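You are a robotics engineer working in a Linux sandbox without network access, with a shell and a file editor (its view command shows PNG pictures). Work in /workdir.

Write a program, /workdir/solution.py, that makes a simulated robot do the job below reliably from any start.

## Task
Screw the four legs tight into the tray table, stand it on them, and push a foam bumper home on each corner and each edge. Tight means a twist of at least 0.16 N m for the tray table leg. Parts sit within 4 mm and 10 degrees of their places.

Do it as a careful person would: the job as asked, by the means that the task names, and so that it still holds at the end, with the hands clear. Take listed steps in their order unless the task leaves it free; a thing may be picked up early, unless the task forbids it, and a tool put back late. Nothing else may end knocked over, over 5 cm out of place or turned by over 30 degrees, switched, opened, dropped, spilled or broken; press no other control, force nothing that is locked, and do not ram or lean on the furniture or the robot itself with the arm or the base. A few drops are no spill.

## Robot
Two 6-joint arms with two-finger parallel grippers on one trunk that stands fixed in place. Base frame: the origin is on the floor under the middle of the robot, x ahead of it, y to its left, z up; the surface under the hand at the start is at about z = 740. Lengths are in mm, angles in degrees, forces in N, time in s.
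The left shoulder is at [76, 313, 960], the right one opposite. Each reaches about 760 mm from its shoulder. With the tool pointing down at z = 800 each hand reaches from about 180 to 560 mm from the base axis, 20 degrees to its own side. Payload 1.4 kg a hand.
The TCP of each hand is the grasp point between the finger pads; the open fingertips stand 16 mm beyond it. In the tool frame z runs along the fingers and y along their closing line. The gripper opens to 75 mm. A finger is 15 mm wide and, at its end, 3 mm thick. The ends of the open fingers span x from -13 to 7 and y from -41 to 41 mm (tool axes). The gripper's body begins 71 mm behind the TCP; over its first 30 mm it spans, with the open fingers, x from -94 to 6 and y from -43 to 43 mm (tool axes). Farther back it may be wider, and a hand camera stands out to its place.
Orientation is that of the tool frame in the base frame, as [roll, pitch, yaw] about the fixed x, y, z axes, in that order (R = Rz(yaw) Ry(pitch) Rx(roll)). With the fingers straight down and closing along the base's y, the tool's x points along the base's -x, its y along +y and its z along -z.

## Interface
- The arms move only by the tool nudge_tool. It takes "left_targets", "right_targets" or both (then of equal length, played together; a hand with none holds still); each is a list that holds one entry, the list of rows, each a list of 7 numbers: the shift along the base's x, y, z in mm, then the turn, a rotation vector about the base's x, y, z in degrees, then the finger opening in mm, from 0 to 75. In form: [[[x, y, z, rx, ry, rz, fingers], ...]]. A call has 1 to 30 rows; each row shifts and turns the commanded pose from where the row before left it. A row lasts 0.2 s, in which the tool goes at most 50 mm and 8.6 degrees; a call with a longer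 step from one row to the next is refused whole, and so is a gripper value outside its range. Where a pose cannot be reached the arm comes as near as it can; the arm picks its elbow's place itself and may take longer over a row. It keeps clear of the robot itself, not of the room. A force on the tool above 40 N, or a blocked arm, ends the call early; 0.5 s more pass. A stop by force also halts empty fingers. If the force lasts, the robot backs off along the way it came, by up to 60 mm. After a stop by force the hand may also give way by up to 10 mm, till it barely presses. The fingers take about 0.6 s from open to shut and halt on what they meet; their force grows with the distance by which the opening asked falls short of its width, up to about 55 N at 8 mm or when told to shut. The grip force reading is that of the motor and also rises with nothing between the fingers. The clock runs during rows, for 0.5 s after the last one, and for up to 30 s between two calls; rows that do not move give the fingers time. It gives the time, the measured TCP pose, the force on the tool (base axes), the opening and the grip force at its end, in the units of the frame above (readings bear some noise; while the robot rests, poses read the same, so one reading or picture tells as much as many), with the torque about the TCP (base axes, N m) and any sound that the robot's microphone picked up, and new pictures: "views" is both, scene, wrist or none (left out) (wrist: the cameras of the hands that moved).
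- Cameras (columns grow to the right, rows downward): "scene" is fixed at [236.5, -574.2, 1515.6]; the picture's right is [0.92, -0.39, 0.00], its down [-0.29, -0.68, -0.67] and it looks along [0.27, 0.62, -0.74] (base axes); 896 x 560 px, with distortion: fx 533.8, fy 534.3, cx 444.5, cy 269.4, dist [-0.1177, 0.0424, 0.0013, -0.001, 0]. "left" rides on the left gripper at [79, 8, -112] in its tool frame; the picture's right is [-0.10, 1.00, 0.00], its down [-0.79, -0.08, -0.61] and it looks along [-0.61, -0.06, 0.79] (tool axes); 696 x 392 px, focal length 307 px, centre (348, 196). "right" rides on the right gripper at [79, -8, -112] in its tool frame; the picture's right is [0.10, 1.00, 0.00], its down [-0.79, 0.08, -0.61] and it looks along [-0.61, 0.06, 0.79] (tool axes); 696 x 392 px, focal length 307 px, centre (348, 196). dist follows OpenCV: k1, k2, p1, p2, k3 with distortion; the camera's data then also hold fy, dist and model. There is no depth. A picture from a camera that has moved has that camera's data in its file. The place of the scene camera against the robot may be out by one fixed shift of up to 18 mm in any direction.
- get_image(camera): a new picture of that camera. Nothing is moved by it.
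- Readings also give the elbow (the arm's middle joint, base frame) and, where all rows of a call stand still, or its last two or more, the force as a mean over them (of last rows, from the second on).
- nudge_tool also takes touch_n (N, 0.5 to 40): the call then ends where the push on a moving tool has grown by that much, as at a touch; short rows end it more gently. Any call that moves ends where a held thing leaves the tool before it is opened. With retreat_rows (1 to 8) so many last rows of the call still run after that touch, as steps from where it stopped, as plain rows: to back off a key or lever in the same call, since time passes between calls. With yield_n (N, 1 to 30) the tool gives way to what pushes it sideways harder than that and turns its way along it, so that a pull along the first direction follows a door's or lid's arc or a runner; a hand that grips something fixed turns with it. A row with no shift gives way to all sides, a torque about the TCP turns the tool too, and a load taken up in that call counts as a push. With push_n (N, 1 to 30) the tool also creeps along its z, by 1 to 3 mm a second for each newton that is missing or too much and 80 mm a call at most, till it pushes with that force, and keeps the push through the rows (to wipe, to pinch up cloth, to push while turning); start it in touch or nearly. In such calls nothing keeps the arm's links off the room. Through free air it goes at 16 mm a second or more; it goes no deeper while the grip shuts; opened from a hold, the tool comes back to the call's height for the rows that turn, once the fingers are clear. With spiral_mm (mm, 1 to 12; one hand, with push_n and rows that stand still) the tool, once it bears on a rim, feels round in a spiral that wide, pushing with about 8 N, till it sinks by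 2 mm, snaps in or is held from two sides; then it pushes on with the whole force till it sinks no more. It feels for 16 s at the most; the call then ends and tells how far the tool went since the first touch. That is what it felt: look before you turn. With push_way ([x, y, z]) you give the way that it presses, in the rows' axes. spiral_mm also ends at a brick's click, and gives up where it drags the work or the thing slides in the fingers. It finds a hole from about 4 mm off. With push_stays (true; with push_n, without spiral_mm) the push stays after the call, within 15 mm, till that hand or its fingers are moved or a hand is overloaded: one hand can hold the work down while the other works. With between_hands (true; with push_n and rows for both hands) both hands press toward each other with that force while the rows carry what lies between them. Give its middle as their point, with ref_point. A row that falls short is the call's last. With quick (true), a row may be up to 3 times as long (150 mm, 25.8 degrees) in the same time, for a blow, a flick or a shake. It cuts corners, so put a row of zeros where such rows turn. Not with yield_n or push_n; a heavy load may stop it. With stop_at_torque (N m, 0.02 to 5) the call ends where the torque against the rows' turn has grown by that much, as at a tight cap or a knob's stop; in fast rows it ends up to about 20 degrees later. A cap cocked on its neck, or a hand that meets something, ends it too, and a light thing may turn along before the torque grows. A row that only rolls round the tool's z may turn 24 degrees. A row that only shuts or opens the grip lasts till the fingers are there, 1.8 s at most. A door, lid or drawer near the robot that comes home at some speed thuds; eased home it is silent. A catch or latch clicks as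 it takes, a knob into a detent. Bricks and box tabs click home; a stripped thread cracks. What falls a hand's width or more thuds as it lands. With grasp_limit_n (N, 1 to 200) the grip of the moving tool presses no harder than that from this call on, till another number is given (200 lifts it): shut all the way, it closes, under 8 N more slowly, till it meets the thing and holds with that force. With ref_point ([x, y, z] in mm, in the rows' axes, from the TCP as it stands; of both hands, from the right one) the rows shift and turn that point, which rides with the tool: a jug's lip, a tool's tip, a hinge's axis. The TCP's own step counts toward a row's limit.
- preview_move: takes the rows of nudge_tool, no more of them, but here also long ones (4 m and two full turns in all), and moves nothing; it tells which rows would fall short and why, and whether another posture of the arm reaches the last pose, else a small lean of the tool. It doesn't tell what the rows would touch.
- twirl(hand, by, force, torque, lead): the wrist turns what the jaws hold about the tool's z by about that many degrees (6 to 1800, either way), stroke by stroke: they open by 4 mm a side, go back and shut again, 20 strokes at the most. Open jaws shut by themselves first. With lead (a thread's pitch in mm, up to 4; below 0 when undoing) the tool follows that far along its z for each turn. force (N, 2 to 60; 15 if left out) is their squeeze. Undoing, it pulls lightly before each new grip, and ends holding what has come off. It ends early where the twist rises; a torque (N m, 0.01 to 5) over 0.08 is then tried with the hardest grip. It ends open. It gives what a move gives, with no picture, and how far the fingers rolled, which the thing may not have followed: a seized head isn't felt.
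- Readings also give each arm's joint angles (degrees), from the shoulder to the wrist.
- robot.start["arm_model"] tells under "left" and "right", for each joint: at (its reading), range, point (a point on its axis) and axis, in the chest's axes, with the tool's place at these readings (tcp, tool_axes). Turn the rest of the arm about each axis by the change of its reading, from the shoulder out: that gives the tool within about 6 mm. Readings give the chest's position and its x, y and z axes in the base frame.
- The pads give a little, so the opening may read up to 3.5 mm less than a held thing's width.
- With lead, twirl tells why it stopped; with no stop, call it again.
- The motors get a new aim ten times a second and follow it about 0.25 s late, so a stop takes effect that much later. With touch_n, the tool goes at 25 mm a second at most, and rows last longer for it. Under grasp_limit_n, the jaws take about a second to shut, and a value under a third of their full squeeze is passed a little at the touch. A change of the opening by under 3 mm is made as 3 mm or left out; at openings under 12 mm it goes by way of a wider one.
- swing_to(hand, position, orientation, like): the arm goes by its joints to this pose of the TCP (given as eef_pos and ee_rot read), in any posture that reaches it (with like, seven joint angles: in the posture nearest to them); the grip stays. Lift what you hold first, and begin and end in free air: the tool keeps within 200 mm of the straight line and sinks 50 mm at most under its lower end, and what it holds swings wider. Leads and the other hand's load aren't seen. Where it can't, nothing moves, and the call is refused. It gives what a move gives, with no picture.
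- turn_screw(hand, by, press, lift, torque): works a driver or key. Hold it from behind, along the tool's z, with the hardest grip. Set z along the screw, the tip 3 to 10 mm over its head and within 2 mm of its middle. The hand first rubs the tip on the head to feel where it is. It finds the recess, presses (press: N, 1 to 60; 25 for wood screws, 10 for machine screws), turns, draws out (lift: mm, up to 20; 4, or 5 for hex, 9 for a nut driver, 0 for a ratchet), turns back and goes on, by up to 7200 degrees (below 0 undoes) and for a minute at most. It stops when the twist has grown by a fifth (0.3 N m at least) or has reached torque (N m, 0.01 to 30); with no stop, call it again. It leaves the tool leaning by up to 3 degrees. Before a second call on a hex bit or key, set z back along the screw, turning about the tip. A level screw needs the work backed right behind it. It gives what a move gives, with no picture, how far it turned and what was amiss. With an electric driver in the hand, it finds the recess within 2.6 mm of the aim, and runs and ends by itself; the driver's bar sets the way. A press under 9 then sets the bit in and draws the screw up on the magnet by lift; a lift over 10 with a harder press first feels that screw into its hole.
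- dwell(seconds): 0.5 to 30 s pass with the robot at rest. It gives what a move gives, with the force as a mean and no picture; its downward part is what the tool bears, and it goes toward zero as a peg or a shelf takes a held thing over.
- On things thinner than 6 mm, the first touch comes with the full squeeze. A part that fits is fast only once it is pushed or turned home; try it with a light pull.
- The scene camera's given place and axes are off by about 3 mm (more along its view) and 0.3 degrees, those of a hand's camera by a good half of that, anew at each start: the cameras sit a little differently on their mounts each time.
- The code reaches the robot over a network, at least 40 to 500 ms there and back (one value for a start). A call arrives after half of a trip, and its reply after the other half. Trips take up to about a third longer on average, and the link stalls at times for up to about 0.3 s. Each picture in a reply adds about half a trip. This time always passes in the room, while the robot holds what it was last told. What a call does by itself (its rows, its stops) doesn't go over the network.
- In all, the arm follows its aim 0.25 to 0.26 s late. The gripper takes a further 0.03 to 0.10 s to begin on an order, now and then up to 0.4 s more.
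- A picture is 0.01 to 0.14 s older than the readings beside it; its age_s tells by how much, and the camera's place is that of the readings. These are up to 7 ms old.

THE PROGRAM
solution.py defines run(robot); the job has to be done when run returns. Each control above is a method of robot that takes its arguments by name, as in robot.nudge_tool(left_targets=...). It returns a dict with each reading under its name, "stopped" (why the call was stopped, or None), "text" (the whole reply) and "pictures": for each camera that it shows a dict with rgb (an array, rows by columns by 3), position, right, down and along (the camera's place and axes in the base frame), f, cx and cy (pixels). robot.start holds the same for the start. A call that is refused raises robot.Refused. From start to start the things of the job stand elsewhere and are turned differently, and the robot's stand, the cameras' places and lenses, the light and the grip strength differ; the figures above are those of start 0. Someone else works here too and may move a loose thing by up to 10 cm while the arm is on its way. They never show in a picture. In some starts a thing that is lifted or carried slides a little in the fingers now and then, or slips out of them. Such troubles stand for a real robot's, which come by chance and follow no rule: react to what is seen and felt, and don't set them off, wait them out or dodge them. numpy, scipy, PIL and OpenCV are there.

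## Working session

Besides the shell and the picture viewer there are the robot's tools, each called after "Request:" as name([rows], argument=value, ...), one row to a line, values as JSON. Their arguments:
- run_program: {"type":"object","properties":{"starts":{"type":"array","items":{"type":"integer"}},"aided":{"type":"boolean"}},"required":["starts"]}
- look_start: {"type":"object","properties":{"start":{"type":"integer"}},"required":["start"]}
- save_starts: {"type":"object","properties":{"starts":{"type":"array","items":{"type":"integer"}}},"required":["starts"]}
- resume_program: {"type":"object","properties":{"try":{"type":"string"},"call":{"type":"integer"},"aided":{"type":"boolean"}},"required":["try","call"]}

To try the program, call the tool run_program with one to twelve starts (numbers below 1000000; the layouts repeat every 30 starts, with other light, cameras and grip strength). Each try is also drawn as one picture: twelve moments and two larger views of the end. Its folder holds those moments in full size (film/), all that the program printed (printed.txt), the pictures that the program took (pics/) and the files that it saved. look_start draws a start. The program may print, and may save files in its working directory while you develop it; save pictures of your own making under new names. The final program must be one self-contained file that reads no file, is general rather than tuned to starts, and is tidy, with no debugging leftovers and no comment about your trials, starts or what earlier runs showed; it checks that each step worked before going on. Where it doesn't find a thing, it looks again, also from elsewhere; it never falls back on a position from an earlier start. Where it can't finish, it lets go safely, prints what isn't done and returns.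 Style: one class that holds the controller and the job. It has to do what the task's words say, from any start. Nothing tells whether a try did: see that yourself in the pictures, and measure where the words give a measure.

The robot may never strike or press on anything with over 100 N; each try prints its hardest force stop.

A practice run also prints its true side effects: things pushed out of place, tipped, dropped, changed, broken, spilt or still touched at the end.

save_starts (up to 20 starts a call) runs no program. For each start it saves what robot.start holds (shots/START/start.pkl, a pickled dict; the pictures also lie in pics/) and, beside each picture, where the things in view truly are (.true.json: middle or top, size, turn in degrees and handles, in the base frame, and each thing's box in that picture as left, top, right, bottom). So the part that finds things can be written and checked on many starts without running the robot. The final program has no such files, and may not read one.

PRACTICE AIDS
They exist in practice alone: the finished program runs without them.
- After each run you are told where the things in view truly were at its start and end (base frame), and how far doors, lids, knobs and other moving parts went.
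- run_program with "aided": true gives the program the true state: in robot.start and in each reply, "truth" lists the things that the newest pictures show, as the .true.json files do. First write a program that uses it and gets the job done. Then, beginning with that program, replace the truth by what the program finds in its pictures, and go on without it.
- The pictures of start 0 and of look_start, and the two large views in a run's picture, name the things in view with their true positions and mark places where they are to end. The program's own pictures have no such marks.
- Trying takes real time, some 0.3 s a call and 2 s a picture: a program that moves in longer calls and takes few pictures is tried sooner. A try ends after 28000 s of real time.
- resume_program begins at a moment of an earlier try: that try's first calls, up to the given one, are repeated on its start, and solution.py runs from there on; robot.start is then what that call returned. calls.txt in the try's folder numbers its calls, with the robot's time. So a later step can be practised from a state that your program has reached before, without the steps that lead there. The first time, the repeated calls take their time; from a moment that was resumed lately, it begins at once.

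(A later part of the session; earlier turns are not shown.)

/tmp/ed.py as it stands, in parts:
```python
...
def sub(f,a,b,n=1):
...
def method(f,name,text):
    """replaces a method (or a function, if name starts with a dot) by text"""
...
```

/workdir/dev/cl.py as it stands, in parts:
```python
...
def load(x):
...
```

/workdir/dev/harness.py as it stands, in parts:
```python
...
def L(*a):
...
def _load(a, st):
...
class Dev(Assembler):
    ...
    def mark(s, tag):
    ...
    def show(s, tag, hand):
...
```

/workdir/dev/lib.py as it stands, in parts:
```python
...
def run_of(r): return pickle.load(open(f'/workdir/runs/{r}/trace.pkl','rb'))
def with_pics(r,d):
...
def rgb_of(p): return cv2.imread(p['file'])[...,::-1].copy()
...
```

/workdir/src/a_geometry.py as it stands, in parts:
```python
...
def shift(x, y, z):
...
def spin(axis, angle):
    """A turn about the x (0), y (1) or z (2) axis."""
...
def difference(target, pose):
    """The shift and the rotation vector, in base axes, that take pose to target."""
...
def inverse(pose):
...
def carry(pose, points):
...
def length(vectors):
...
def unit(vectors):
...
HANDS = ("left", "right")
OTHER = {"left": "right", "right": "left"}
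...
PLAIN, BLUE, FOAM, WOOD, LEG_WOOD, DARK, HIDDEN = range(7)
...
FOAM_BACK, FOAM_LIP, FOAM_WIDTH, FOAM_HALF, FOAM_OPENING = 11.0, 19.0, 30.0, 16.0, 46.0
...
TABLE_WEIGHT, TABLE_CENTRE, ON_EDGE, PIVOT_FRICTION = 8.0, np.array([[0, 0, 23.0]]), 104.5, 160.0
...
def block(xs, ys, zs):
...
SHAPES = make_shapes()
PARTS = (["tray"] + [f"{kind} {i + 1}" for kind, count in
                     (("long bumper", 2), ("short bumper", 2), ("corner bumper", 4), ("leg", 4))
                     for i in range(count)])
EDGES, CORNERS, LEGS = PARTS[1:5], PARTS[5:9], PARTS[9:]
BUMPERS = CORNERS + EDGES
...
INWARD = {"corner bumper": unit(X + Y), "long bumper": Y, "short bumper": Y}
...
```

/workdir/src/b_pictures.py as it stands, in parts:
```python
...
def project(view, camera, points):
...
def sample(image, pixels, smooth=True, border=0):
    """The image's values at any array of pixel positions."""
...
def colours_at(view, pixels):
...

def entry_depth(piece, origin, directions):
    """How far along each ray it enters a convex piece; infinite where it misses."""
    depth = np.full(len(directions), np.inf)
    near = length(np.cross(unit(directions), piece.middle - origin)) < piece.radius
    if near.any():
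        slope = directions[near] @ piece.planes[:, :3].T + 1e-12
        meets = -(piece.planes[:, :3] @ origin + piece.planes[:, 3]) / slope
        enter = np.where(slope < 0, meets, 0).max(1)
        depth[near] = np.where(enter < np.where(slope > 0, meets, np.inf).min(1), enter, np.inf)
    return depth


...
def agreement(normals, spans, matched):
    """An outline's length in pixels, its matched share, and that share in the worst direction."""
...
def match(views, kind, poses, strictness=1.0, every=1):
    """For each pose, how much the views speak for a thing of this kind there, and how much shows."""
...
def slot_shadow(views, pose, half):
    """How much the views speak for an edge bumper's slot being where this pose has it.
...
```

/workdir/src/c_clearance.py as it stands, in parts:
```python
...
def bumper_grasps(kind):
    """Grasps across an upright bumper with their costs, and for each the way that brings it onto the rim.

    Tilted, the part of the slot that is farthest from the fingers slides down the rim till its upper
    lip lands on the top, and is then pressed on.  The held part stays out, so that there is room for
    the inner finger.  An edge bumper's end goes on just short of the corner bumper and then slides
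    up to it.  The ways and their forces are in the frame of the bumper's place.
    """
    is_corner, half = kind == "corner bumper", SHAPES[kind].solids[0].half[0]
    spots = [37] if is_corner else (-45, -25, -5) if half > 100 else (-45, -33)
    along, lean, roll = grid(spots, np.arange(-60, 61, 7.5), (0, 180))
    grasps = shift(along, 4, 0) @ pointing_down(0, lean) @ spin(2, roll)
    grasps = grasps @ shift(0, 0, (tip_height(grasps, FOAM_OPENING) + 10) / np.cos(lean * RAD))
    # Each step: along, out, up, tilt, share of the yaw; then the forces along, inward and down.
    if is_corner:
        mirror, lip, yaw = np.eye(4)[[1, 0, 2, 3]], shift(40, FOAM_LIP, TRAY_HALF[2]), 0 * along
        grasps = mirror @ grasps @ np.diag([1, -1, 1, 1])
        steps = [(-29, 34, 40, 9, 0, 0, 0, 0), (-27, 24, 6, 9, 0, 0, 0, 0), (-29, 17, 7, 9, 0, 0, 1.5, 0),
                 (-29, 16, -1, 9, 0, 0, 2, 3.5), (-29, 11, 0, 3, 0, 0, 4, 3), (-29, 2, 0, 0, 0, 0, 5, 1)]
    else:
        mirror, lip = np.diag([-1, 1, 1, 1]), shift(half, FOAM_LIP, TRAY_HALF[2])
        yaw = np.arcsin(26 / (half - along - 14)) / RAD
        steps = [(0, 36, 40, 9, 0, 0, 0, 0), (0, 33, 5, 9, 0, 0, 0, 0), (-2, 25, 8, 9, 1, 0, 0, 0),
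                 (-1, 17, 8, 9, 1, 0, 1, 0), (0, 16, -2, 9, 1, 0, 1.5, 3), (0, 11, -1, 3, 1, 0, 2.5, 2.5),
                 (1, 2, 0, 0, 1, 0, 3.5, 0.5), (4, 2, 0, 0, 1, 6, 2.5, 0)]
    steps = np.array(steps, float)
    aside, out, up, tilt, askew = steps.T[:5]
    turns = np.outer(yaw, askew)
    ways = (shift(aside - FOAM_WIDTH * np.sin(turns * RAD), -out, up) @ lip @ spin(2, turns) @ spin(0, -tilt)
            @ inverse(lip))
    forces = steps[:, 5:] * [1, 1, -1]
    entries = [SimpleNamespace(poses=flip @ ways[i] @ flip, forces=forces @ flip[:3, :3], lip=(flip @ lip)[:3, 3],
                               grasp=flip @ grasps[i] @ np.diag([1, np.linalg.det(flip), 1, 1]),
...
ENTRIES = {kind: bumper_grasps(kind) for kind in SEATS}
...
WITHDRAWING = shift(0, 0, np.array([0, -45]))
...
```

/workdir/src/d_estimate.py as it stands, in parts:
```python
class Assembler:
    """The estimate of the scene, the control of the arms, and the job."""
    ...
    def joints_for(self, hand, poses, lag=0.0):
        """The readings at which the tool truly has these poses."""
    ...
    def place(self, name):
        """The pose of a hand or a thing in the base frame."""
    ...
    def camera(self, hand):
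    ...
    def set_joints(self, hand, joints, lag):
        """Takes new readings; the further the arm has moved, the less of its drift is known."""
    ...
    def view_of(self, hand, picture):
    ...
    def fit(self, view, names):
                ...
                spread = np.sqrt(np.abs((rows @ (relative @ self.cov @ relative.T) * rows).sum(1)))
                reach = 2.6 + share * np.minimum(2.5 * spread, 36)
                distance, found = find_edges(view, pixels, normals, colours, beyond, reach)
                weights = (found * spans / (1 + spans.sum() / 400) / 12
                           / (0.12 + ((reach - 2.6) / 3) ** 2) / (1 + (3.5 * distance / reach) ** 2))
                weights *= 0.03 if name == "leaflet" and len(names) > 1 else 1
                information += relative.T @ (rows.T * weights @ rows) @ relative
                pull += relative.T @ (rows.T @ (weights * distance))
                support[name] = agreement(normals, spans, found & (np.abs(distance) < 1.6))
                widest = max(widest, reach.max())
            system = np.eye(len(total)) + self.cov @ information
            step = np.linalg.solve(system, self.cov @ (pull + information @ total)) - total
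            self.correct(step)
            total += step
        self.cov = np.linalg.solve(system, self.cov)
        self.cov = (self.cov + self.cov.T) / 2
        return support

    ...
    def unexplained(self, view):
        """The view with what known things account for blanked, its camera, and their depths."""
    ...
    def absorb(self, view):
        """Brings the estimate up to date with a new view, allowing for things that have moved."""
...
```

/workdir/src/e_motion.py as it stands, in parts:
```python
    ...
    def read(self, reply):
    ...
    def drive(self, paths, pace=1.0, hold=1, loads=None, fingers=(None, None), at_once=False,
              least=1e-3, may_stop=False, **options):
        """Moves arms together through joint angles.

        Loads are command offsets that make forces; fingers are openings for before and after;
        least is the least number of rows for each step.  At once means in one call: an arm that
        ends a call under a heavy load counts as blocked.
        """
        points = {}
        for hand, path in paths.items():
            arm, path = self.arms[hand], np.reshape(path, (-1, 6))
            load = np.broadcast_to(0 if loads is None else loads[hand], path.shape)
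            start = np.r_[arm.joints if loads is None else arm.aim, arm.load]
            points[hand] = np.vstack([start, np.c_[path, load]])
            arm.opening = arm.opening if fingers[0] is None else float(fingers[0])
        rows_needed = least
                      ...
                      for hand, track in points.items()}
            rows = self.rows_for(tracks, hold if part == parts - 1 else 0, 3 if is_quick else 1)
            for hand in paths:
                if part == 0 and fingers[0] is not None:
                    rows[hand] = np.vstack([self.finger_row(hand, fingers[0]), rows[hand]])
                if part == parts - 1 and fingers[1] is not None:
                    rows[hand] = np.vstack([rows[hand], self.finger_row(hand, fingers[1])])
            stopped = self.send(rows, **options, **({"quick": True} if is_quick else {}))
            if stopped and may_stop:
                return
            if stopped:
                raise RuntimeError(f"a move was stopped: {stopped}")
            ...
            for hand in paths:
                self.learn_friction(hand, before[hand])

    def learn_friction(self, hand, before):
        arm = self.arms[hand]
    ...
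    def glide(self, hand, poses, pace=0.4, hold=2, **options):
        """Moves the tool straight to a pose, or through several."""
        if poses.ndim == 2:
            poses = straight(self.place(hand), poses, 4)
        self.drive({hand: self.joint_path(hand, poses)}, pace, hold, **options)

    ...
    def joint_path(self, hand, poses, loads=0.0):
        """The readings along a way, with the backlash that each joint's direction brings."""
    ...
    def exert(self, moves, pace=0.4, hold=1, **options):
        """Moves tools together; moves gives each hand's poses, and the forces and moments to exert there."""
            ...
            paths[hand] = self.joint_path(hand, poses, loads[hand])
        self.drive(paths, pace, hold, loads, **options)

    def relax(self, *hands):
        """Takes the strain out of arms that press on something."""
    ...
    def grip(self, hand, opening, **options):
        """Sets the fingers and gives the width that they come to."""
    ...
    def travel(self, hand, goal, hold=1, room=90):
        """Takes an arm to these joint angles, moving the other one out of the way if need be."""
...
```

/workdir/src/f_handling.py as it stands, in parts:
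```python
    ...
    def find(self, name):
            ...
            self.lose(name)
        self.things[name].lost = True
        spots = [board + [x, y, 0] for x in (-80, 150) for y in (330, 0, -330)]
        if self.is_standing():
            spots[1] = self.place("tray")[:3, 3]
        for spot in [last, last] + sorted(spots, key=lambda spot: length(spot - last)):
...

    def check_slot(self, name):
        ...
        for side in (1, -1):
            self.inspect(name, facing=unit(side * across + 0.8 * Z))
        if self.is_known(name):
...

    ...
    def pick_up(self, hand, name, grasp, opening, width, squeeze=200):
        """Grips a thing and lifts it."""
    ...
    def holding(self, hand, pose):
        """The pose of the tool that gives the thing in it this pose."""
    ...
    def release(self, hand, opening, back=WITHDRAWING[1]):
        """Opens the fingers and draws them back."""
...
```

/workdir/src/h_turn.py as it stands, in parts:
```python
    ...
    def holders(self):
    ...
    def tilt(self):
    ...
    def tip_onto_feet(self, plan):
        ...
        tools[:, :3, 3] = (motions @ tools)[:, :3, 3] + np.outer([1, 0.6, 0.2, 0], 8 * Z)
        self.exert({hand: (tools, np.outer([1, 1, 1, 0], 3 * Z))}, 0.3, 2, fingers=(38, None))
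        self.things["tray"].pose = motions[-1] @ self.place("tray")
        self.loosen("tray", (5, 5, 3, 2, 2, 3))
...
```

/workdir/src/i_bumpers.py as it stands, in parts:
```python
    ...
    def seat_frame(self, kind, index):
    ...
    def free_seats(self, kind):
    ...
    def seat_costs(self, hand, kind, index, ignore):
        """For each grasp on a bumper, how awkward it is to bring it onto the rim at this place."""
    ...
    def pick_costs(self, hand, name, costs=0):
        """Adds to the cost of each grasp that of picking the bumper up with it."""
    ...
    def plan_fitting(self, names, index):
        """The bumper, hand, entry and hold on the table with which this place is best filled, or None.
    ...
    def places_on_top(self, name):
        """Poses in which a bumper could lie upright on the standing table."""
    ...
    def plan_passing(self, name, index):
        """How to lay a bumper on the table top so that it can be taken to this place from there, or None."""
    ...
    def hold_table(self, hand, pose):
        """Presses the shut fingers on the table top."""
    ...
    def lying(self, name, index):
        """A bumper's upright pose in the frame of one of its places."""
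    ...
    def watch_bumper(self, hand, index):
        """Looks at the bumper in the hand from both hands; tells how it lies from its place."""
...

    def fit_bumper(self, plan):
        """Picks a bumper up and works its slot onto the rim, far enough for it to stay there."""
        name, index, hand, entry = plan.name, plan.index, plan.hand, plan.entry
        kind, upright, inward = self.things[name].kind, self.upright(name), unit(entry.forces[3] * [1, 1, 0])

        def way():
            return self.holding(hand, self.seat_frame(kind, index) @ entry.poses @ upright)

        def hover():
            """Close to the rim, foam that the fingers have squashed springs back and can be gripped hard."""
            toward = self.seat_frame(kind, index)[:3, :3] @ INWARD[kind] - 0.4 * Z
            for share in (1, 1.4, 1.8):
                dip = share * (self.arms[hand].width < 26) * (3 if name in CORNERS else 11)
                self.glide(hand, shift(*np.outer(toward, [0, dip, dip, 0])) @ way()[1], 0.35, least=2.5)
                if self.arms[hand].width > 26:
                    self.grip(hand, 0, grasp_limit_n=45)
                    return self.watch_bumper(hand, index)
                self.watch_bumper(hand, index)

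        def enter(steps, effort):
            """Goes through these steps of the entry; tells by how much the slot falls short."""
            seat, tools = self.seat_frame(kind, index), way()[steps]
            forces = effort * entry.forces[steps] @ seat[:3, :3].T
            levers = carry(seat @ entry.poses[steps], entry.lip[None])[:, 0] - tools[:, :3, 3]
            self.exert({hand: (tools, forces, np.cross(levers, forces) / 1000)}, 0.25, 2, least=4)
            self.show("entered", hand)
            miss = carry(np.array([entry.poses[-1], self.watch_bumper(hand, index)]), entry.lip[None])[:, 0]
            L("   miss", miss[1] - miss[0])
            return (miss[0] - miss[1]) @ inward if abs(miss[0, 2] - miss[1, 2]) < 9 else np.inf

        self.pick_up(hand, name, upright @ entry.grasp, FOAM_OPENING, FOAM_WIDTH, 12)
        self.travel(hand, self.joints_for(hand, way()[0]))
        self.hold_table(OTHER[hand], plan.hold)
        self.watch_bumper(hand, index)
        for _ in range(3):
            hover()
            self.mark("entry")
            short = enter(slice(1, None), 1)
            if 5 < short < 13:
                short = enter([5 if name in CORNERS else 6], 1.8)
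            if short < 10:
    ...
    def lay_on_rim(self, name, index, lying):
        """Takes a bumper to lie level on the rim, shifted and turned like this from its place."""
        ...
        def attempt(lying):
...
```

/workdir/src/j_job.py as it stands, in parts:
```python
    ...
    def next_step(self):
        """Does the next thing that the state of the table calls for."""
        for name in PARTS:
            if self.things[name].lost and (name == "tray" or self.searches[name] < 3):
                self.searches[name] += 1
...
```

```bash
cd /workdir; cp -r src dev/src_4; cat > /tmp/e.py <<'EOF'
exec(open('/workdir/dev/ed.py').read())
sub('src/c_clearance.py',"""(-29, 11, 0, 3, 0, 0, 4, 3), (-29, 2, 0, 0, 0, 0, 5, 1)]""",
"""(-29, 11, 0, 3, 0, 0, 4, 3), (-29, 2, 0, 0, 0, 0, 5, 1),
                 (-29, 2, 0, -2, 0, 0, 5, -3), (-29, 2, 0, 0, 0, 0, 4, 0)]""")
sub('src/c_clearance.py',"""        steps = [(0, 36, 40, 9, 0, 0, 0, 0), (0, 33, 5, 9, 0, 0, 0, 0), (-2, 25, 8, 9, 1, 0, 0, 0),
                 (-1, 17, 8, 9, 1, 0, 1, 0), (0, 16, -2, 9, 1, 0, 1.5, 3), (0, 11, -1, 3, 1, 0, 2.5, 2.5),
                 (1, 2, 0, 0, 1, 0, 3.5, 0.5), (4, 2, 0, 0, 1, 6, 2.5, 0)]""",
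"""        steps = [(0, 36, 40, 11, 0, 0, 0, 0), (0, 33, 5, 11, 0, 0, 0, 0), (-3, 25, 8, 11, 1, 0, 0, 0),
                 (-2, 16, 8, 11, 1, 0, 1.8, 0), (-1, 15, -1, 11, 1, 0, 2.2, 3.3), (-1, 11, -1, 3, 1, 0, 3, 2.5),
                 (0, 2, 0, 0, 1, 0, 3.5, 0.5), (0, 2, 0, -4, 1, 0, 4, -3.3), (4, 2, 0, 0, 1, 6, 2.5, -0.5)]""")
sub('src/c_clearance.py',"""    lip lands on the top, and is then pressed on.  The held part stays out, so that there is room for
    the inner finger.  An edge""","""    lip lands on the top, and is then pressed on and lifted, which frees it if it binds.  The held part
    stays out, so that there is room for the inner finger.  An edge""")
method('src/i_bumpers.py','fit_bumper','''    def fit_bumper(self, plan):
        """Picks a bumper up and brings it to its place, while the other hand steadies the table."""
        hand, upright = plan.hand, self.upright(plan.name)
        self.pick_up(hand, plan.name, upright @ plan.entry.grasp, FOAM_OPENING, FOAM_WIDTH, 12)
        start = self.seat_frame(self.things[plan.name].kind, plan.index) @ plan.entry.poses[0] @ upright
        self.travel(hand, self.joints_for(hand, self.holding(hand, start)))
        self.hold_table(OTHER[hand], plan.hold)
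        self.watch_bumper(hand, plan.index)
        self.work_onto_rim(plan)

    def work_onto_rim(self, plan):
        """Works the slot of the bumper in the hand onto the rim, far enough for it to stay there."""
        name, index, hand, entry = plan.name, plan.index, plan.hand, plan.entry
        kind, upright, inward = self.things[name].kind, self.upright(name), unit(entry.forces[3] * [1, 1, 0])
        correction = np.zeros(3)

        def way():
            return self.holding(hand, self.seat_frame(kind, index) @ shift(*correction) @ entry.poses @ upright)

        def hover():
            """Close to the rim, foam that the fingers have squashed springs back and can be gripped hard."""
            toward = self.seat_frame(kind, index)[:3, :3] @ INWARD[kind] - 0.4 * Z
            for share in (1, 1.4, 1.8):
                dip = share * (self.arms[hand].width < 26) * (3 if name in CORNERS else 11)
                self.glide(hand, shift(*np.outer(toward, [0, dip, dip, 0])) @ way()[1], 0.35, least=2.5)
                if self.arms[hand].width > 26:
                    self.grip(hand, 0, grasp_limit_n=45)
                    return self.watch_bumper(hand, index)
                self.watch_bumper(hand, index)

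        def enter(first, effort):
            """Goes through the entry from this step on; tells how far out and how high the lip then is."""
            seat, tools = self.seat_frame(kind, index), way()[first:]
            forces = effort * entry.forces[first:] @ seat[:3, :3].T
            levers = carry(seat @ entry.poses[first:], entry.lip[None])[:, 0] - tools[:, :3, 3]
            self.exert({hand: (tools, forces, np.cross(levers, forces) / 1000)}, 0.25, 2, least=4)
            self.show("entered", hand)
            wanted, found = carry(np.array([entry.poses[-1], self.watch_bumper(hand, index)]), entry.lip[None])[:, 0]
            L("   miss", found - wanted)
            return (wanted - found) @ inward, found[2] - wanted[2]

        for depth in (5, 7, 9, 9):
            hover()
            self.mark("entry")
            short, high = enter(1, 1)
            if 5 < short < 14 and abs(high) < 9:
                short, high = enter(5, 1.6)
            if short < (depth if name in EDGES else 10) and abs(high) < 9:
                self.lay_on_rim(name, index, self.lying(name, index))
                self.relax(hand)
                return self.release(hand, 36)
            correction += 3.5 * inward + 1.5 * Z if high < -1 else -2 * Z - inward * (high > 6)
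            self.glide(hand, shift(*-22 * self.seat_frame(kind, index)[:3, :3] @ inward) @ self.place(hand))
        self.things[name].is_clear = name in CORNERS
        raise RuntimeError(f"the {name} didn't go onto the rim")
''')
EOF
python3 /tmp/e.py; grep -n "Tilted" -A5 src/c_clearance.py
cat > dev/m_exp.py <<'EOF'
def main(a):
    hand=[h for h in HANDS if a.arms[h].held in BUMPERS][0]; name=a.arms[hand].held; kind=a.things[name].kind
    index=min(a.free_seats(kind),key=lambda i:length(a.lying(name,i)[:3,3])); upright=a.upright(name); E=ENTRIES[kind]
    i=np.argmin(length(difference(upright@E.grasp,inverse(a.things[name].pose))))
    entry=SimpleNamespace(**{k:v[i] for k,v in vars(E).items()})
    a.work_onto_rim(SimpleNamespace(name=name,index=index,hand=hand,entry=entry))
    for _ in range(5):
        if name not in a.done: a.attempt(a.next_step)
EOF
cat > dev/x.sh <<'EOF'
#!/bin/bash
# x.sh RUN : entries and pushes, short
grep -E "   miss| rim |MISH|heard|pushing|STOPPED" /workdir/runs/$1/log.txt | sed -e 's/\[(.*)\] //; s/q \[.*//; s/array//; s/ bumper//; s/  */ /g; s/, \[[0-9. ,-]*\], [-0-9.]*)$//' | cut -c1-${W:-110}
EOF
chmod +x dev/x.sh; python3 build.py m_exp 056_start1 657
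```

```text
94:    Tilted, the part of the slot that is farthest from the fingers slides down the rim till its upper
95-    lip lands on the top, and is then pressed on and lifted, which frees it if it binds.  The held part
96-    stays out, so that there is room for the inner finger.  An edge bumper's end goes on just short of the corner bumper and then slides
97-    up to it.  The ways and their forces are in the frame of the bumper's place.
98-    """
99-    is_corner, half = kind == "corner bumper", SHAPES[kind].solids[0].half[0]
2939 lines
```

Request:
resume_program(try="056_start1", call=657, aided=true)

```text
start 1: the program ran to its end; ended at 2121 s after 28 calls; force stops 0; side effects: tray top is still touched; tray strip2 is still touched; picture: runs/058_start1/film.png
truly, at the start (base frame, mm): tray table top middle [453.0, 21.0, 760.0], turned 175.0 degrees; tray table leg middle [632.0, 401.0, 761.0], turned -175.0 degrees; tray table leg middle [535.0, 184.0, 762.0], turned 158.0 degrees; tray table leg middle [593.0, 339.0, 762.0], turned 146.0 degrees; tray table leg middle [590.0, 251.0, 762.0], turned -157.0 degrees; corner bumper middle [421.0, 244.0, 762.0], turned 45.0 degrees; corner bumper middle [421.0, 344.0, 762.0], turned 45.0 degrees; corner bumper middle [331.0, 244.0, 762.0], turned 45.0 degrees; corner bumper middle [331.0, 344.0, 762.0], turned 45.0 degrees; long edge bumper middle [460.0, -211.0, 762.0], turned 0.0 degrees; short edge bumper middle [380.0, -336.0, 762.0], turned 0.0 degrees; long edge bumper middle [460.0, -273.0, 762.0], turned 0.0 degrees; short edge bumper middle [540.0, -336.0, 762.0], turned 0.0 degrees; work board middle [460.0, 10.0, 743.0], turned -90.0 degrees
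truly, at the end (base frame, mm): tray table top middle [368.0, 35.0, 876.0], turned -93.0 degrees; tray table leg middle [440.0, 148.0, 811.0], turned -168.0 degrees; tray table leg middle [296.0, -79.0, 811.0], turned -1.0 degrees; tray table leg middle [306.0, 154.0, 811.0], turned 51.0 degrees; tray table leg middle [430.0, -85.0, 811.0], turned -46.0 degrees; corner bumper middle [260.0, -112.0, 884.0], turned -48.0 degrees; corner bumper middle [476.0, 181.0, 884.0], turned 132.0 degrees; corner bumper middle [463.0, -121.0, 884.0], turned 42.0 degrees; corner bumper middle [274.0, 190.0, 884.0], turned -138.0 degrees; long edge bumper middle [478.0, 30.0, 884.0], turned 87.0 degrees; short edge bumper middle [383.0, 250.0, 884.0], turned -17.0 degrees; long edge bumper middle [461.0, -272.0, 763.0], turned -1.0 degrees; short edge bumper middle [361.0, -125.0, 884.0], turned -3.0 degrees; work board middle [464.0, 12.0, 743.0], turned -90.0 degrees; tray table leaflet middle [779.0, -66.0, 873.0], turned -89.0 degrees
Traceback (most recent call last):
  File "solution.py", line 2914, in run
    try: main(a)
         ~~~~^^^
  File "solution.py", line 2934, in main
    a.work_onto_rim(SimpleNamespace(name=name,index=index,hand=hand,entry=entry))
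    ~~~~~~~~~~~~~~~^^^^^^^^^^^^^^^^^^^^^^^^^^^^^^^^^^^^^^^^^^^^^^^^^^^^^^^^^^^^^^
  File "solution.py", line 2574, in work_onto_rim
    raise RuntimeError(f"the {name} didn't go onto the rim")
RuntimeError: the short bumper 1 didn't go onto the rim

calls 685 time 2120.7 cpu 5 wall 173
```

```bash
cd /workdir; dev/x.sh 058_start1
```

```text
[663 2040] miss [ -4.6 -18.5 2.9]
[670 2066] miss [ -4.8 -18.1 -2.6]
[677 2091] miss [ -4.5 -18.4 -1.6]
[684 2117] miss [ -4.8 -18.4 0.5]
```

```bash
cd /workdir; for r in 1 12 22; do echo == $r; grep -E "  slot short|search short.*True|MARK pick_up.*short" runs/056_start$r/log.txt | sed 's/ bumper//; s/  */ /g' | cut -c1-110; done; grep -n "def slot_turned_right" -A32 src/b_pictures.py; python3 dev/ov.py 056_start1 657 raw=1
```

```text
== 1
[12 34] search short 1 True [ 377.3 -338. 763. ] [-0. -0. -1.] 180.0
[12 34] search short 2 True [ 535.5 -338.5 762.8] [-0. 0. -1.] 180.0
[27 108] slot short 1 [-0. -1. 0.] [ 0. 1. -0.]
[31 119] slot short 2 [0. 1. 0.] [0. 1. 0.]
[604 1868] MARK pick_up right short 2 12
[630 1948] MARK pick_up right short 1 10
[635 1959] MARK pick_up right short 1 10
[644 1983] MARK pick_up left short 1 12
[688 2118] slot short 1 [0.3 1. 0. ] [-0.3 -1. -0. ]
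[688 2118] MARK pick_up right short 1 10
[696 2142] MARK pick_up left short 1 12
== 12
[12 28] search short 1 True [ 378.4 -234.8 762.3] [ 0. -0. 1.] 0.0
[12 28] search short 2 True [ 537.3 -225.6 761.7] [ 0. -0. -1.] 0.0
[29 107] slot short 1 [-0. -1. -0.] [0. 1. 0.]
[33 118] slot short 2 [ 0. 1. -0.1] [-0. -1. 0.1]
[708 2006] MARK pick_up right short 2 12
[745 2106] search short 2 True [359.7 -58.8 884.7] [-0. 0. 1.] 18.0
[787 2228] MARK pick_up right short 1 10
[796 2250] MARK pick_up left short 1 12
[841 2372] slot short 1 [-0.1 1. 0. ] [ 0.1 -1. -0. ]
[841 2372] MARK pick_up right short 1 10
[850 2397] MARK pick_up left short 1 12
== 22
[12 32] search short 1 True [ 437.7 -335.8 763.3] [0. 0. 1.] 0.0
[12 32] search short 2 True [ 278.7 -335.9 762.6] [-0. -0. 1.] 0.0
[25 93] slot short 1 [0. 1. 0.] [0. 1. 0.]
[29 104] slot short 2 [ 0. -1. -0.] [-0. 1. 0.]
[515 1591] search short 1 True [ 439.1 -337.4 763.3] [-0. 0. -1.] -179.0
[522 1610] slot short 1 [-0. 1. -0.] [-0. 1. -0.]
[546 1694] MARK pick_up right short 1 12
[593 1839] MARK pick_up right short 2 10
[602 1865] MARK pick_up left short 2 12
[649 2006] slot short 2 [0.8 0.6 0. ] [-0.8 -0.6 -0. ]
[649 2006] MARK pick_up right short 2 10
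[659 2038] MARK pick_up left short 2 12
245:def slot_turned_right(views, pose, half):
246-    """An edge bumper's outline hardly tells where its slot is, but the shadow does."""
247-    middle = shift(0, (FOAM_LIP - FOAM_BACK) / 2, 0)
248-    poses = pose @ middle @ spin(0, [0, 180, 90, 270]) @ inverse(middle)
249-    return max(poses, key=lambda turned: slot_shadow(views, turned, half) - 0.3 * abs(turned[2, 1]))
```

View /workdir/pics/o.png

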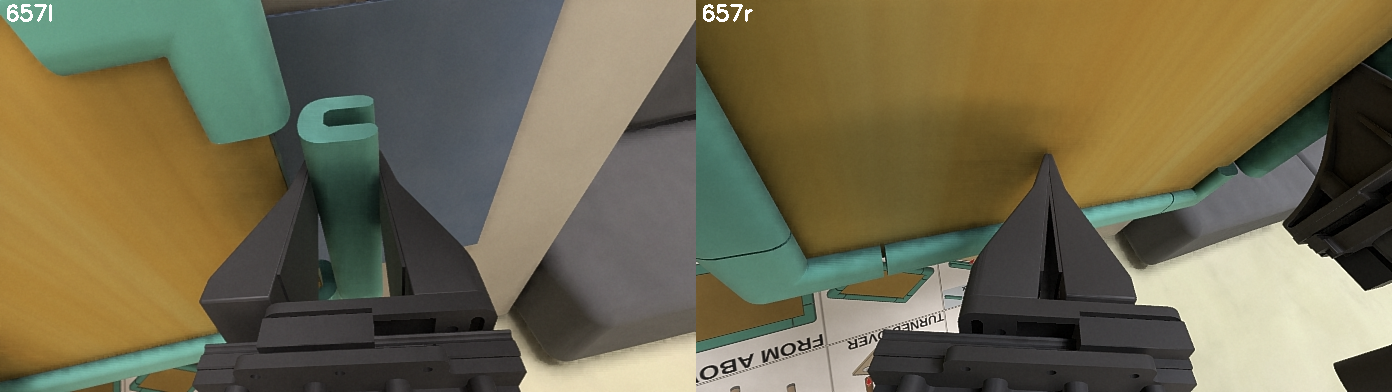

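```bash
cd /workdir; grep -n "def slot_shadow" -A24 src/b_pictures.py | cut -d- -f2-; cat > dev/slot.py <<'EOF'
exec(open('/workdir/dev/lib.py').read())
import glob,re
cases=[]
for r in sorted(glob.glob('/workdir/runs/056_start*')):
    r=os.path.basename(r); d=with_pics(r,run_of(r)); tr={(m,h):st for m,h,st in d['trace']}
    for l in open(f'/workdir/runs/{r}/log.txt'):
        m=re.match(r'\[(\d+) .*   slot (\w+ bumper \d)',l)
        if not m or int(m[1])>60: continue
        n,name=int(m[1]),m[2]; vs=[]
        for k in sorted(k for k in tr if k[0]<=n)[-2:]:
            st=pickle.loads(tr[k]);st['cov']=None;a=Dev.__new__(Dev);_load(a,st);p=[c for c in d['calls'] if c['n']==k[0]][0]['pictures'][k[1]];p['rgb']=rgb_of(p)
            pose=a.place(name); a.things[name].lost=True
            v=a.unexplained(a.view_of(k[1],p)); v.rgb=p['rgb']; v.pose=pose; vs.append(v)
        cases.append((r,name,vs))
pickle.dump(cases,open('/workdir/dev/slots.pkl','wb'))
middle=shift(0,4,0);ims=[]
for r,name,vs in cases:
    half=SHAPES[name[:-2]].solids[0].half[0]; pose=vs[-1].pose
    if pose[1,1]<0: pose=pose@middle@spin(0,180)@inverse(middle)
    s=[slot_shadow(vs,p,half) for p in pose@middle@spin(0,[0,180,90,270])@inverse(middle)]
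    if np.argmax(s)!=0 or s[0]-s[1]<.25:
        print(r,name,np.round(s,2).tolist())
        if s[1]>s[0]:
          for v in vs:
            c=project(v,v.camera,pose[None,:3,3])[0].astype(int); im=np.pad(v.rgb,((100,100),(150,150),(0,0)))[c[1]:c[1]+200,c[0]:c[0]+300]; ims.append(im[...,::-1])
print(len(cases))
ims+=[0*ims[0]]*(-len(ims)%4);cv2.imwrite('pics/o.png',np.vstack([np.hstack(ims[i:i+4]) for i in range(0,len(ims),4)]))
EOF
python3 dev/slot.py
```

```text
222:def slot_shadow(views, pose, half):
    """How much the views speak for an edge bumper's slot being where this pose has it.

    Across a slot the light dips and rises again on the farther lip; across a back it only fades.
    """
    votes, weights = [0], [0.3]
    for view in views:
        eye = carry(inverse(pose), view.camera[None, :3, 3])[0] - [0, FOAM_LIP - 5, 0]
        across = np.cross(X, unit(eye * [0, 1, 1])) * np.sign(eye[2])
        lip = 11 * abs(across[2])
        offsets = np.r_[np.linspace(lip - 6, 3.5 - lip, 6), -lip - np.arange(3)]
        points = carry(pose, block(np.linspace(-0.85, 0.85, 15) * half, [FOAM_LIP - 5], [0]))[:, None]
        points = points + np.outer(offsets, pose[:3, :3] @ across)
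        pixels, depths = project(view, view.camera, points), (points - view.camera[:3, 3]) @ view.camera[:3, 2]
        colours = colours_at(view, pixels)
        seen = ((colours != HIDDEN) & (sample(view.depths, (pixels - 1.5) / 4, smooth=False) > depths - 12)).all(1)
        if seen.sum() > 4 and eye[1] > 0.4 * length(eye[1:]):
            light = np.median(np.log(sample(view.light, pixels[seen]) + 4), 0)
            votes.append(np.clip(4 * (light[6:].mean() - light[:6].min()), -1, 1))
            weights.append(min(300 / length(eye), 1) ** 3)
    return np.average(votes, weights=weights)


def slot_turned_right(views, pose, half):
    """An edge bumper's outline hardly tells where its slot is, but the shadow does."""
056_start0 long bumper 2 [0.0, 0.0, 0.0, -0.35]
056_start1 long bumper 1 [0.0, 0.0, -0.13, 0.0]
056_start12 short bumper 1 [0.0, 0.0, 0.26, 0.0]
056_start13 long bumper 1 [0.0, 0.0, 0.0, -0.38]
056_start13 short bumper 1 [0.0, 0.0, 0.0, -0.21]
056_start13 short bumper 2 [0.0, 0.0, -0.07, 0.0]
056_start17 long bumper 1 [0.0, 0.0, -0.26, 0.0]
056_start17 long bumper 2 [0.0, 0.0, -0.24, 0.0]
056_start17 short bumper 1 [0.0, 0.0, 0.0, -0.27]
056_start19 short bumper 2 [-0.77, -0.66, 0.0, -0.14]
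056_start22 long bumper 1 [0.0, 0.0, 0.0, -0.48]
056_start22 long bumper 2 [0.0, 0.0, -0.27, 0.0]
056_start22 short bumper 2 [0.0, 0.0, -0.19, 0.0]
056_start3 short bumper 1 [0.0, 0.0, -0.39, 0.0]
056_start4 long bumper 2 [0.0, 0.77, 0.0, -0.77]
056_start4 short bumper 1 [0.0, 0.0, -0.07, 0.0]
056_start4 short bumper 2 [0.0, 0.0, 0.0, -0.33]
056_start7 long bumper 1 [0.0, 0.0, -0.87, 0.0]
056_start7 long bumper 2 [0.0, 0.0, -0.42, 0.0]
056_start7 short bumper 1 [0.0, 0.0, 0.0, -0.28]
056_start9 long bumper 2 [0.0, 0.0, -0.81, 0.0]
056_start9 short bumper 1 [-0.54, -0.77, -0.15, 0.0]
49
```

View /workdir/pics/o.png

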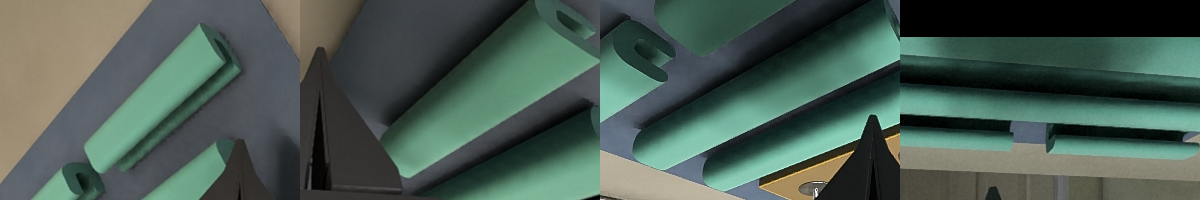

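```bash
cd /workdir; cat > /tmp/s2.py <<'EOF'
exec(open('/workdir/dev/lib.py').read())
cases=pickle.load(open('/workdir/dev/slots.pkl','rb'));middle=shift(0,4,0)
for r,name,vs in cases[:14]:
    half=SHAPES[name[:-2]].solids[0].half[0]; out=[]
    for view in vs:
        pose=view.pose
        eye=carry(inverse(pose),view.camera[None,:3,3])[0]
        if eye[1]<4: pose=pose@middle@spin(0,180)@inverse(middle)
        eye = carry(inverse(pose), view.camera[None, :3, 3])[0] - [0, FOAM_LIP - 5, 0]
        across = np.cross(X, unit(eye * [0, 1, 1])) * np.sign(eye[2])
        lip = 11 * abs(across[2])
        offsets = np.r_[np.linspace(lip - 6, 3.5 - lip, 6), -lip - np.arange(3)]
        points = carry(pose, block(np.linspace(-0.85, 0.85, 15) * half, [FOAM_LIP - 5], [0]))[:, None]
        points = points + np.outer(offsets, pose[:3, :3] @ across)
        pixels, depths = project(view, view.camera, points), (points - view.camera[:3, 3]) @ view.camera[:3, 2]
        colours = colours_at(view, pixels)
        out.append(f"{'slot' if pose[1,1]>0 else 'back'} eye {eye.round().astype(int)} nothid {(colours!=HIDDEN).all(1).sum()} depthok {(sample(view.depths, (pixels - 1.5) / 4, smooth=False) > depths - 12).all(1).sum()} {slot_shadow([view],pose,half):.2f}")
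    print(r[9:],name[0]+name[-1],' | '.join(out))
EOF
python3 /tmp/s2.py
```

```text
0 l1 slot eye [ -10  143 -174] nothid 15 depthok 15 0.77 | back eye [ 22  28 221] nothid 15 depthok 15 0.00
0 l2 slot eye [   2   20 -211] nothid 15 depthok 15 0.00 | back eye [ 67  28 231] nothid 15 depthok 15 0.00
0 s1 back eye [-126   98  -60] nothid 14 depthok 15 -0.77 | slot eye [-75  49 189] nothid 15 depthok 15 0.00
0 s2 slot eye [-43  -6 178] nothid 15 depthok 15 0.00 | slot eye [ 18 111 122] nothid 15 depthok 15 0.77
1 l1 back eye [-149   73 -189] nothid 15 depthok 15 0.00 | slot eye [-43  63 151] nothid 15 depthok 15 0.00
1 l2 back eye [ -76   89 -146] nothid 15 depthok 15 -0.77 | slot eye [-135  169   75] nothid 15 depthok 15 0.77
1 s1 slot eye [  30  190 -104] nothid 3 depthok 3 0.00 | back eye [ 98  82 169] nothid 15 depthok 15 -0.77
1 s2 slot eye [141  66 -85] nothid 15 depthok 15 0.77 | back eye [109   8 147] nothid 15 depthok 15 0.00
10 l1 back eye [  15   89 -157] nothid 15 depthok 15 -0.77 | slot eye [-105   75  167] nothid 15 depthok 15 0.48
10 l2 slot eye [  63  172 -133] nothid 15 depthok 15 0.77 | back eye [ 42 103 178] nothid 15 depthok 15 -0.77
10 s1 slot eye [   3  175 -125] nothid 15 depthok 15 0.77 | back eye [-58  91 152] nothid 15 depthok 15 -0.77
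10 s2 back eye [ -80   86 -135] nothid 15 depthok 15 -0.77 | slot eye [ 54   4 204] nothid 15 depthok 15 0.00
10 l2 back eye [ -24  152 -101] nothid 3 depthok 13 0.00 | slot eye [-155  131  157] nothid 15 depthok 15 0.77
12 l1 back eye [-125   71 -147] nothid 15 depthok 15 -0.77 | slot eye [-122  120  131] nothid 15 depthok 15 0.77
```

```bash
cd /workdir; awk '{n=substr($1,2)+0; if ($1 ~ /^\[/ && n>=401 && n<=470) print}' runs/056_start9/log.txt | grep -E "STOPPED|MISHAP|pushing|heard|grip|entered|pushed" | sed 's/; the commanded.*//; s/ q \[.*w / w /; s/ bumper//; s/  */ /g' | cut -c1-170 | head -20; python3 - <<'EOF'
import sys;sys.argv=['x']
exec(open('/workdir/dev/lib.py').read())
d=run_of('056_start9');k=0
for c in d['calls']:
    if c['n']>420 and c.get('stopped') and k<1:
        k+=1
        for e in d['calls']:
            if c['n']-3<=e['n']<=c['n']+12:
                a=e['call'][1]; print(e['n'],e['call'][0],{h[0]:(len(a[h+'_targets'][0]),sorted({r[6] for r in a[h+'_targets'][0]})) for h in HANDS if h+'_targets' in a},e['left_grip_width'],e['left_finger_force'],np.round(e['left_eef_pos']),(e['stopped'] or '')[:40])
EOF
```

```text
[405 1213] grip left 0 -> 26.9 5.5
[415 1242] grip left 0 -> 29.2 43.9
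[417 1249] entered left p [219.5 99.3 889.1] w 29.2
[420 1254] pushing corner 3 0 left 4.7 at [-14.3 -14.3 5.7] [-0.1 0.1 -1. ] slant 0.29 q [-50. 2. 124. 52. -7. -6.] hold [393. -52. 905.]
[424 1269] pushed [ 14.3 -1.8 -4.1 12.5 -12.9 -5.1] left p [228.5 152.4 889. ] w 28.1
[426 1272] pushing corner 3 0 left 3.8 at [-10.6 -10.6 6.3] [ 0.1 0.1 -1. ] slant 0.15 q [-44. -5. 129. 46. 1. -1.] hold [392. -52. 905.]
[430 1282] STOPPED stopped in row 16 (left hand): the arm was blocked
[430 1282] SOUND heard: snap
[432 1284] pushed [ 7.1 -17. -2.7 16. -16.5 -3.4] left p [231.5 147. 889.4] w 28.5
[433 1285] STOPPED stopped in row 3 (left hand): the held thing left the tool
[435 1287] MISHAP a move was stopped: stopped in row 3 (left hand): the held thing left the tool
[438 1291] pushing corner 3 0 left 3.8 at [-10.6 -10.6 6.3] [ 0.1 0.1 -1. ] slant 0.15 q [-44. -5. 129. 46. 1. -1.] hold [379. -30. 904.]
[444 1306] STOPPED stopped in row 16 (left hand): the arm was blocked
[446 1308] pushed [ 12.8 -13.2 -2.8 16. -16.5 -3.4] left p [232. 148.8 888.3] w 28.5
[447 1309] STOPPED stopped in row 3 (left hand): the held thing left the tool
[449 1311] MISHAP a move was stopped: stopped in row 3 (left hand): the held thing left the tool
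[452 1315] pushing corner 3 0 left 3.6 at [-10.6 -10.6 6.3] [ 0.1 0.1 -1. ] slant 0.15 q [-44. -5. 128. 46. 1. -1.] hold [378. -43. 903.]
[458 1330] STOPPED stopped in row 16 (left hand): the arm was blocked
[460 1332] pushed [ 12.8 -13.2 -2.8 16. -16.5 -3.4] left p [233. 147.7 890. ] w 28.5
[461 1333] STOPPED stopped in row 3 (left hand): the held thing left the tool
427 nudge_tool {'l': (5, [28.0])} 28.1 0.0 [221. 140. 931.] 
428 nudge_tool {'l': (1, [28.0])} 28.1 0.0 [221. 140. 931.] 
429 nudge_tool {'l': (7, [28.0])} 28.1 0.2 [219. 139. 890.] 
430 nudge_tool {'l': (28, [28.0]), 'r': (28, [0.0])} 28.8 3.9 [225. 132. 892.] stopped in row 16 (left hand): the arm w
431 swing_to {} 28.5 2.8 [224. 133. 892.] 
432 swing_to {} 28.5 2.5 [224. 133. 892.] 
433 nudge_tool {'l': (5, [28.0])} 28.1 0.1 [215. 144. 915.] stopped in row 3 (left hand): the held t
434 swing_to {} 28.1 0.0 [215. 144. 915.] 
435 swing_to {} 28.1 0.1 [215. 144. 915.] 
436 swing_to {} 28.1 0.1 [214. 144. 915.] 
437 swing_to {} 28.1 0.0 [214. 144. 915.] 
438 nudge_tool {'r': (5, [0.0])} 28.1 0.1 [214. 144. 915.] 
439 nudge_tool {'r': (5, [0.0])} 28.1 0.0 [214. 144. 915.] 
440 nudge_tool {'r': (10, [0.0])} 28.1 0.0 [214. 144. 915.] 
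441 nudge_tool {'l': (3, [28.0])} 28.1 0.1 [220. 138. 931.] 
442 nudge_tool {'l': (1, [28.0])} 28.1 0.1 [221. 138. 932.] 
```

```bash
cd /workdir; cat > /tmp/e.py <<'EOF'
exec(open('/workdir/dev/ed.py').read())
E='src/e_motion.py'
sub(E,"""            if stopped and may_stop:
                return
""","""            if stopped and may_stop:
                return stopped
""")
sub(E,"""                self.learn_friction(hand, before[hand])
""","""                self.learn_friction(hand, before[hand])
        return None
""")
sub(E,"""        ends a call under a heavy load counts as blocked.
""","""        ends a call under a heavy load counts as blocked.  A move that may stop tells why it did.
""")
sub(E,"        self.drive({hand: self.joint_path(hand, poses)}, pace, hold, **options)","        return self.drive({hand: self.joint_path(hand, poses)}, pace, hold, **options)")
sub(E,"        self.drive(paths, pace, hold, loads, **options)","        return self.drive(paths, pace, hold, loads, **options)")
F='src/f_handling.py'
method(F,'release','''    def release(self, hand, opening, goal=None, hold=0):
        """Opens the fingers and draws them back; a stop as the thing leaves them doesn't end that."""
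        self.arms[hand].held = None
        goal = self.place(hand) @ WITHDRAWING[1] if goal is None else goal
        if self.glide(hand, goal, 0.7, hold, fingers=(opening, None), may_stop=True):
            self.glide(hand, goal, 0.7, hold)
''')
sub(F,"""        self.things[name].lost = True
        spots = [board""","""        self.things[name].lost = True
        for hand in self.holders():
            self.release(hand, self.arms[hand].opening)
        spots = [board""")
sub(F,"facing=unit(side * across + 0.8 * Z)","facing=unit(side * across + 0.4 * Z)")
sub('src/h_turn.py',"""        self.exert({hand: (tools, np.outer([1, 1, 1, 0], 3 * Z))}, 0.3, 2, fingers=(38, None))
""","""        lowering = {hand: (tools, np.outer([1, 1, 1, 0], 3 * Z))}
        if self.exert(lowering, 0.3, 2, fingers=(38, None), may_stop=True):
            self.exert(lowering, 0.3, 2, may_stop=True)
""")
sub('src/j_job.py',"""        for name in PARTS:
            if self.things[name].lost and""","""        self.things["tray"].lost |= bool(np.abs(self.tilt() - [0, ON_EDGE, 180]).min() > 6)
        for name in PARTS:
            if self.things[name].lost and""")
B='src/b_pictures.py'
sub(B,"""            votes.append(np.clip(4 * (light[6:].mean() - light[:6].min()), -1, 1))
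""","""            is_lip = np.isin(colours[seen, 6:], (FOAM, DARK)).mean() > 0.5
            votes.append(np.clip(4 * (light[6:].mean() - light[:6].min()), -1, is_lip))
""")
D='src/d_estimate.py'
sub(D,"""                support[name] = agreement(normals, spans, found & (np.abs(distance) < 1.6))
""","""                matched = found & (np.abs(distance) < 1.6)
                unclear = ~matched & is_murky(view, pixels, normals, colours, beyond)
                support[name] = agreement(normals, spans * np.where(unclear, 0.35, 1), matched)
""")
sub(B,"def entry_depth(",'''def is_murky(view, pixels, normals, colours, beyond):
    """Where an edge may be there and yet not show: in deep shade, or between two woods."""
    inside, outside = (colours_at(view, pixels + side * normals) for side in (-3, 3))
    is_wood = [np.isin(colour, (WOOD, LEG_WOOD)) for colour in (colours, inside, beyond, outside)]
    could_be = (inside == colours) | (inside == DARK) | is_wood[0] & is_wood[1]
    return could_be & ((outside == DARK) | is_wood[0] & is_wood[2] & is_wood[3])


def entry_depth(''')
EOF
python3 /tmp/e.py; grep -n "release(.*,.*,.*)" src/*.py | grep -v "def "; grep -n "ON_EDGE *[,=]" src/a_geometry.py | head -3; grep -n "PLAIN, " src/a_geometry.py src/b_pictures.py | head -2
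cat > /tmp/mk.py <<'EOF'
exec(open('/workdir/dev/lib.py').read())
for r,n,name in (('7',206,'leg 1'),('7',218,'leg 1'),('19',179,'leg 1'),('19',236,'leg 1'),('0',55,'leg 4'),('17',81,'leg 4'),('0',200,'leg 1')):
    r='056_start'+r; d=with_pics(r,run_of(r)); m=max(k for k in d['marks'] if k<n); a=Dev.__new__(Dev);a.trace=[];a.views=[];_load(a,pickle.loads(d['marks'][m]))
    c=[c for c in d['calls'] if c['n']==n][0]; h=[h for h in HANDS if h in c['pictures']][0]; st=[pickle.loads(st) for k,hh,st in d['trace'] if k==n][0]
    A=st['arms'][h]; a.set_joints(h,A['joints'],A['lag']); a.arms[h].width=A['width']; p=c['pictures'][h];p['rgb']=rgb_of(p); before=a.place(name)
    s=Assembler.absorb(a,a.view_of(h,p)); print(r,n,vars(s[name]),a.things[name].lost,difference(a.place(name),before).round(1))
EOF
python3 /tmp/mk.py | sed 's/np.float64//g; s/\([0-9]\.[0-9][0-9]\)[0-9]*/\1/g'
cat > dev/m_dbg2.py <<'EOF'
def main(a):
    name='long bumper 1'; print(a.place('tray')[:3,3],a.place(name)[:3,3],a.place(name)[:3,1],a.free_seats('long bumper'))
    index=a.free_seats('long bumper')[0]
    for h in HANDS:
        s=a.seat_costs(h,'long bumper',index,[name]); print(h,'seat',np.sort(s)[:5],np.isfinite(s).sum(),'pick',np.isfinite(a.pick_costs(h,name,0*ENTRIES['long bumper'].cost)).sum(),'both',np.isfinite(a.pick_costs(h,name,s)).sum())
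    print('top',len(a.places_on_top(name)),a.plan_passing(name,index))
    a.plan_fitting([name],index)
EOF
python3 dev/sim.py m_dbg2 056_start1:768 -v | cut -c1-200
```

```text
213:TABLE_WEIGHT, TABLE_CENTRE, ON_EDGE, PIVOT_FRICTION = 8.0, np.array([[0, 0, 23.0]]), 104.5, 160.0
338:        [shift(0, 0, 6), *rolling(shift(0, 0, BOARD_TOP), [ON_EDGE, 180, -ON_EDGE])], spacing=22)
src/a_geometry.py:206:PLAIN, BLUE, FOAM, WOOD, LEG_WOOD, DARK, HIDDEN = range(7)
src/b_pictures.py:50:    colours = np.full(red.shape, PLAIN, np.uint8)
056_start7 206 {'pixels': (450.00), 'share': (0.51), 'worst': (0.43)} False [-0.2  0.3  0.1  0.1 -0.   0.1]
056_start7 218 {'pixels': (429.73), 'share': (0.40), 'worst': (0.31)} True [ 0.1 -0.2 -0.1  0.   0.  -0. ]
056_start19 179 {'pixels': (308.38), 'share': (0.43), 'worst': (0.34)} True [-0.4 -0.1 -0.1 -0.1 -0.3  0. ]
056_start19 236 {'pixels': (278.63), 'share': (0.39), 'worst': (0.32)} True [ 0.  0. -0.  0.  0. -0.]
056_start0 55 {'pixels': (349.30), 'share': (0.46), 'worst': (0.38)} True [-0.1 -0.  -0.   0.   0.1  0. ]
056_start17 81 {'pixels': (381.77), 'share': (0.52), 'worst': (0.50)} False [ 0.2 -0.1  0.1 -0.1  0.  -0. ]
056_start0 200 {'pixels': (439.74), 'share': (0.68), 'worst': (0.61)} False [-1.2 -5.8  0.8  2.9 25.1 -0.2]
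[366.5  35.5 884.8] [ 455.1 -277.9  762.2] [0.  0.9 0.4] [0]
left seat [2.1 2.2 2.2 2.2 2.3] 41 pick 0 both 0
right seat [2.1 2.1 2.2 2.2 2.3] 35 pick 0 both 0
  plan long bumper 1 None
top 198 None
  fitting 0 [251.6  39.9] None
== 056_start1:768 calls 0 pics 0 t 0 cpu 0
```

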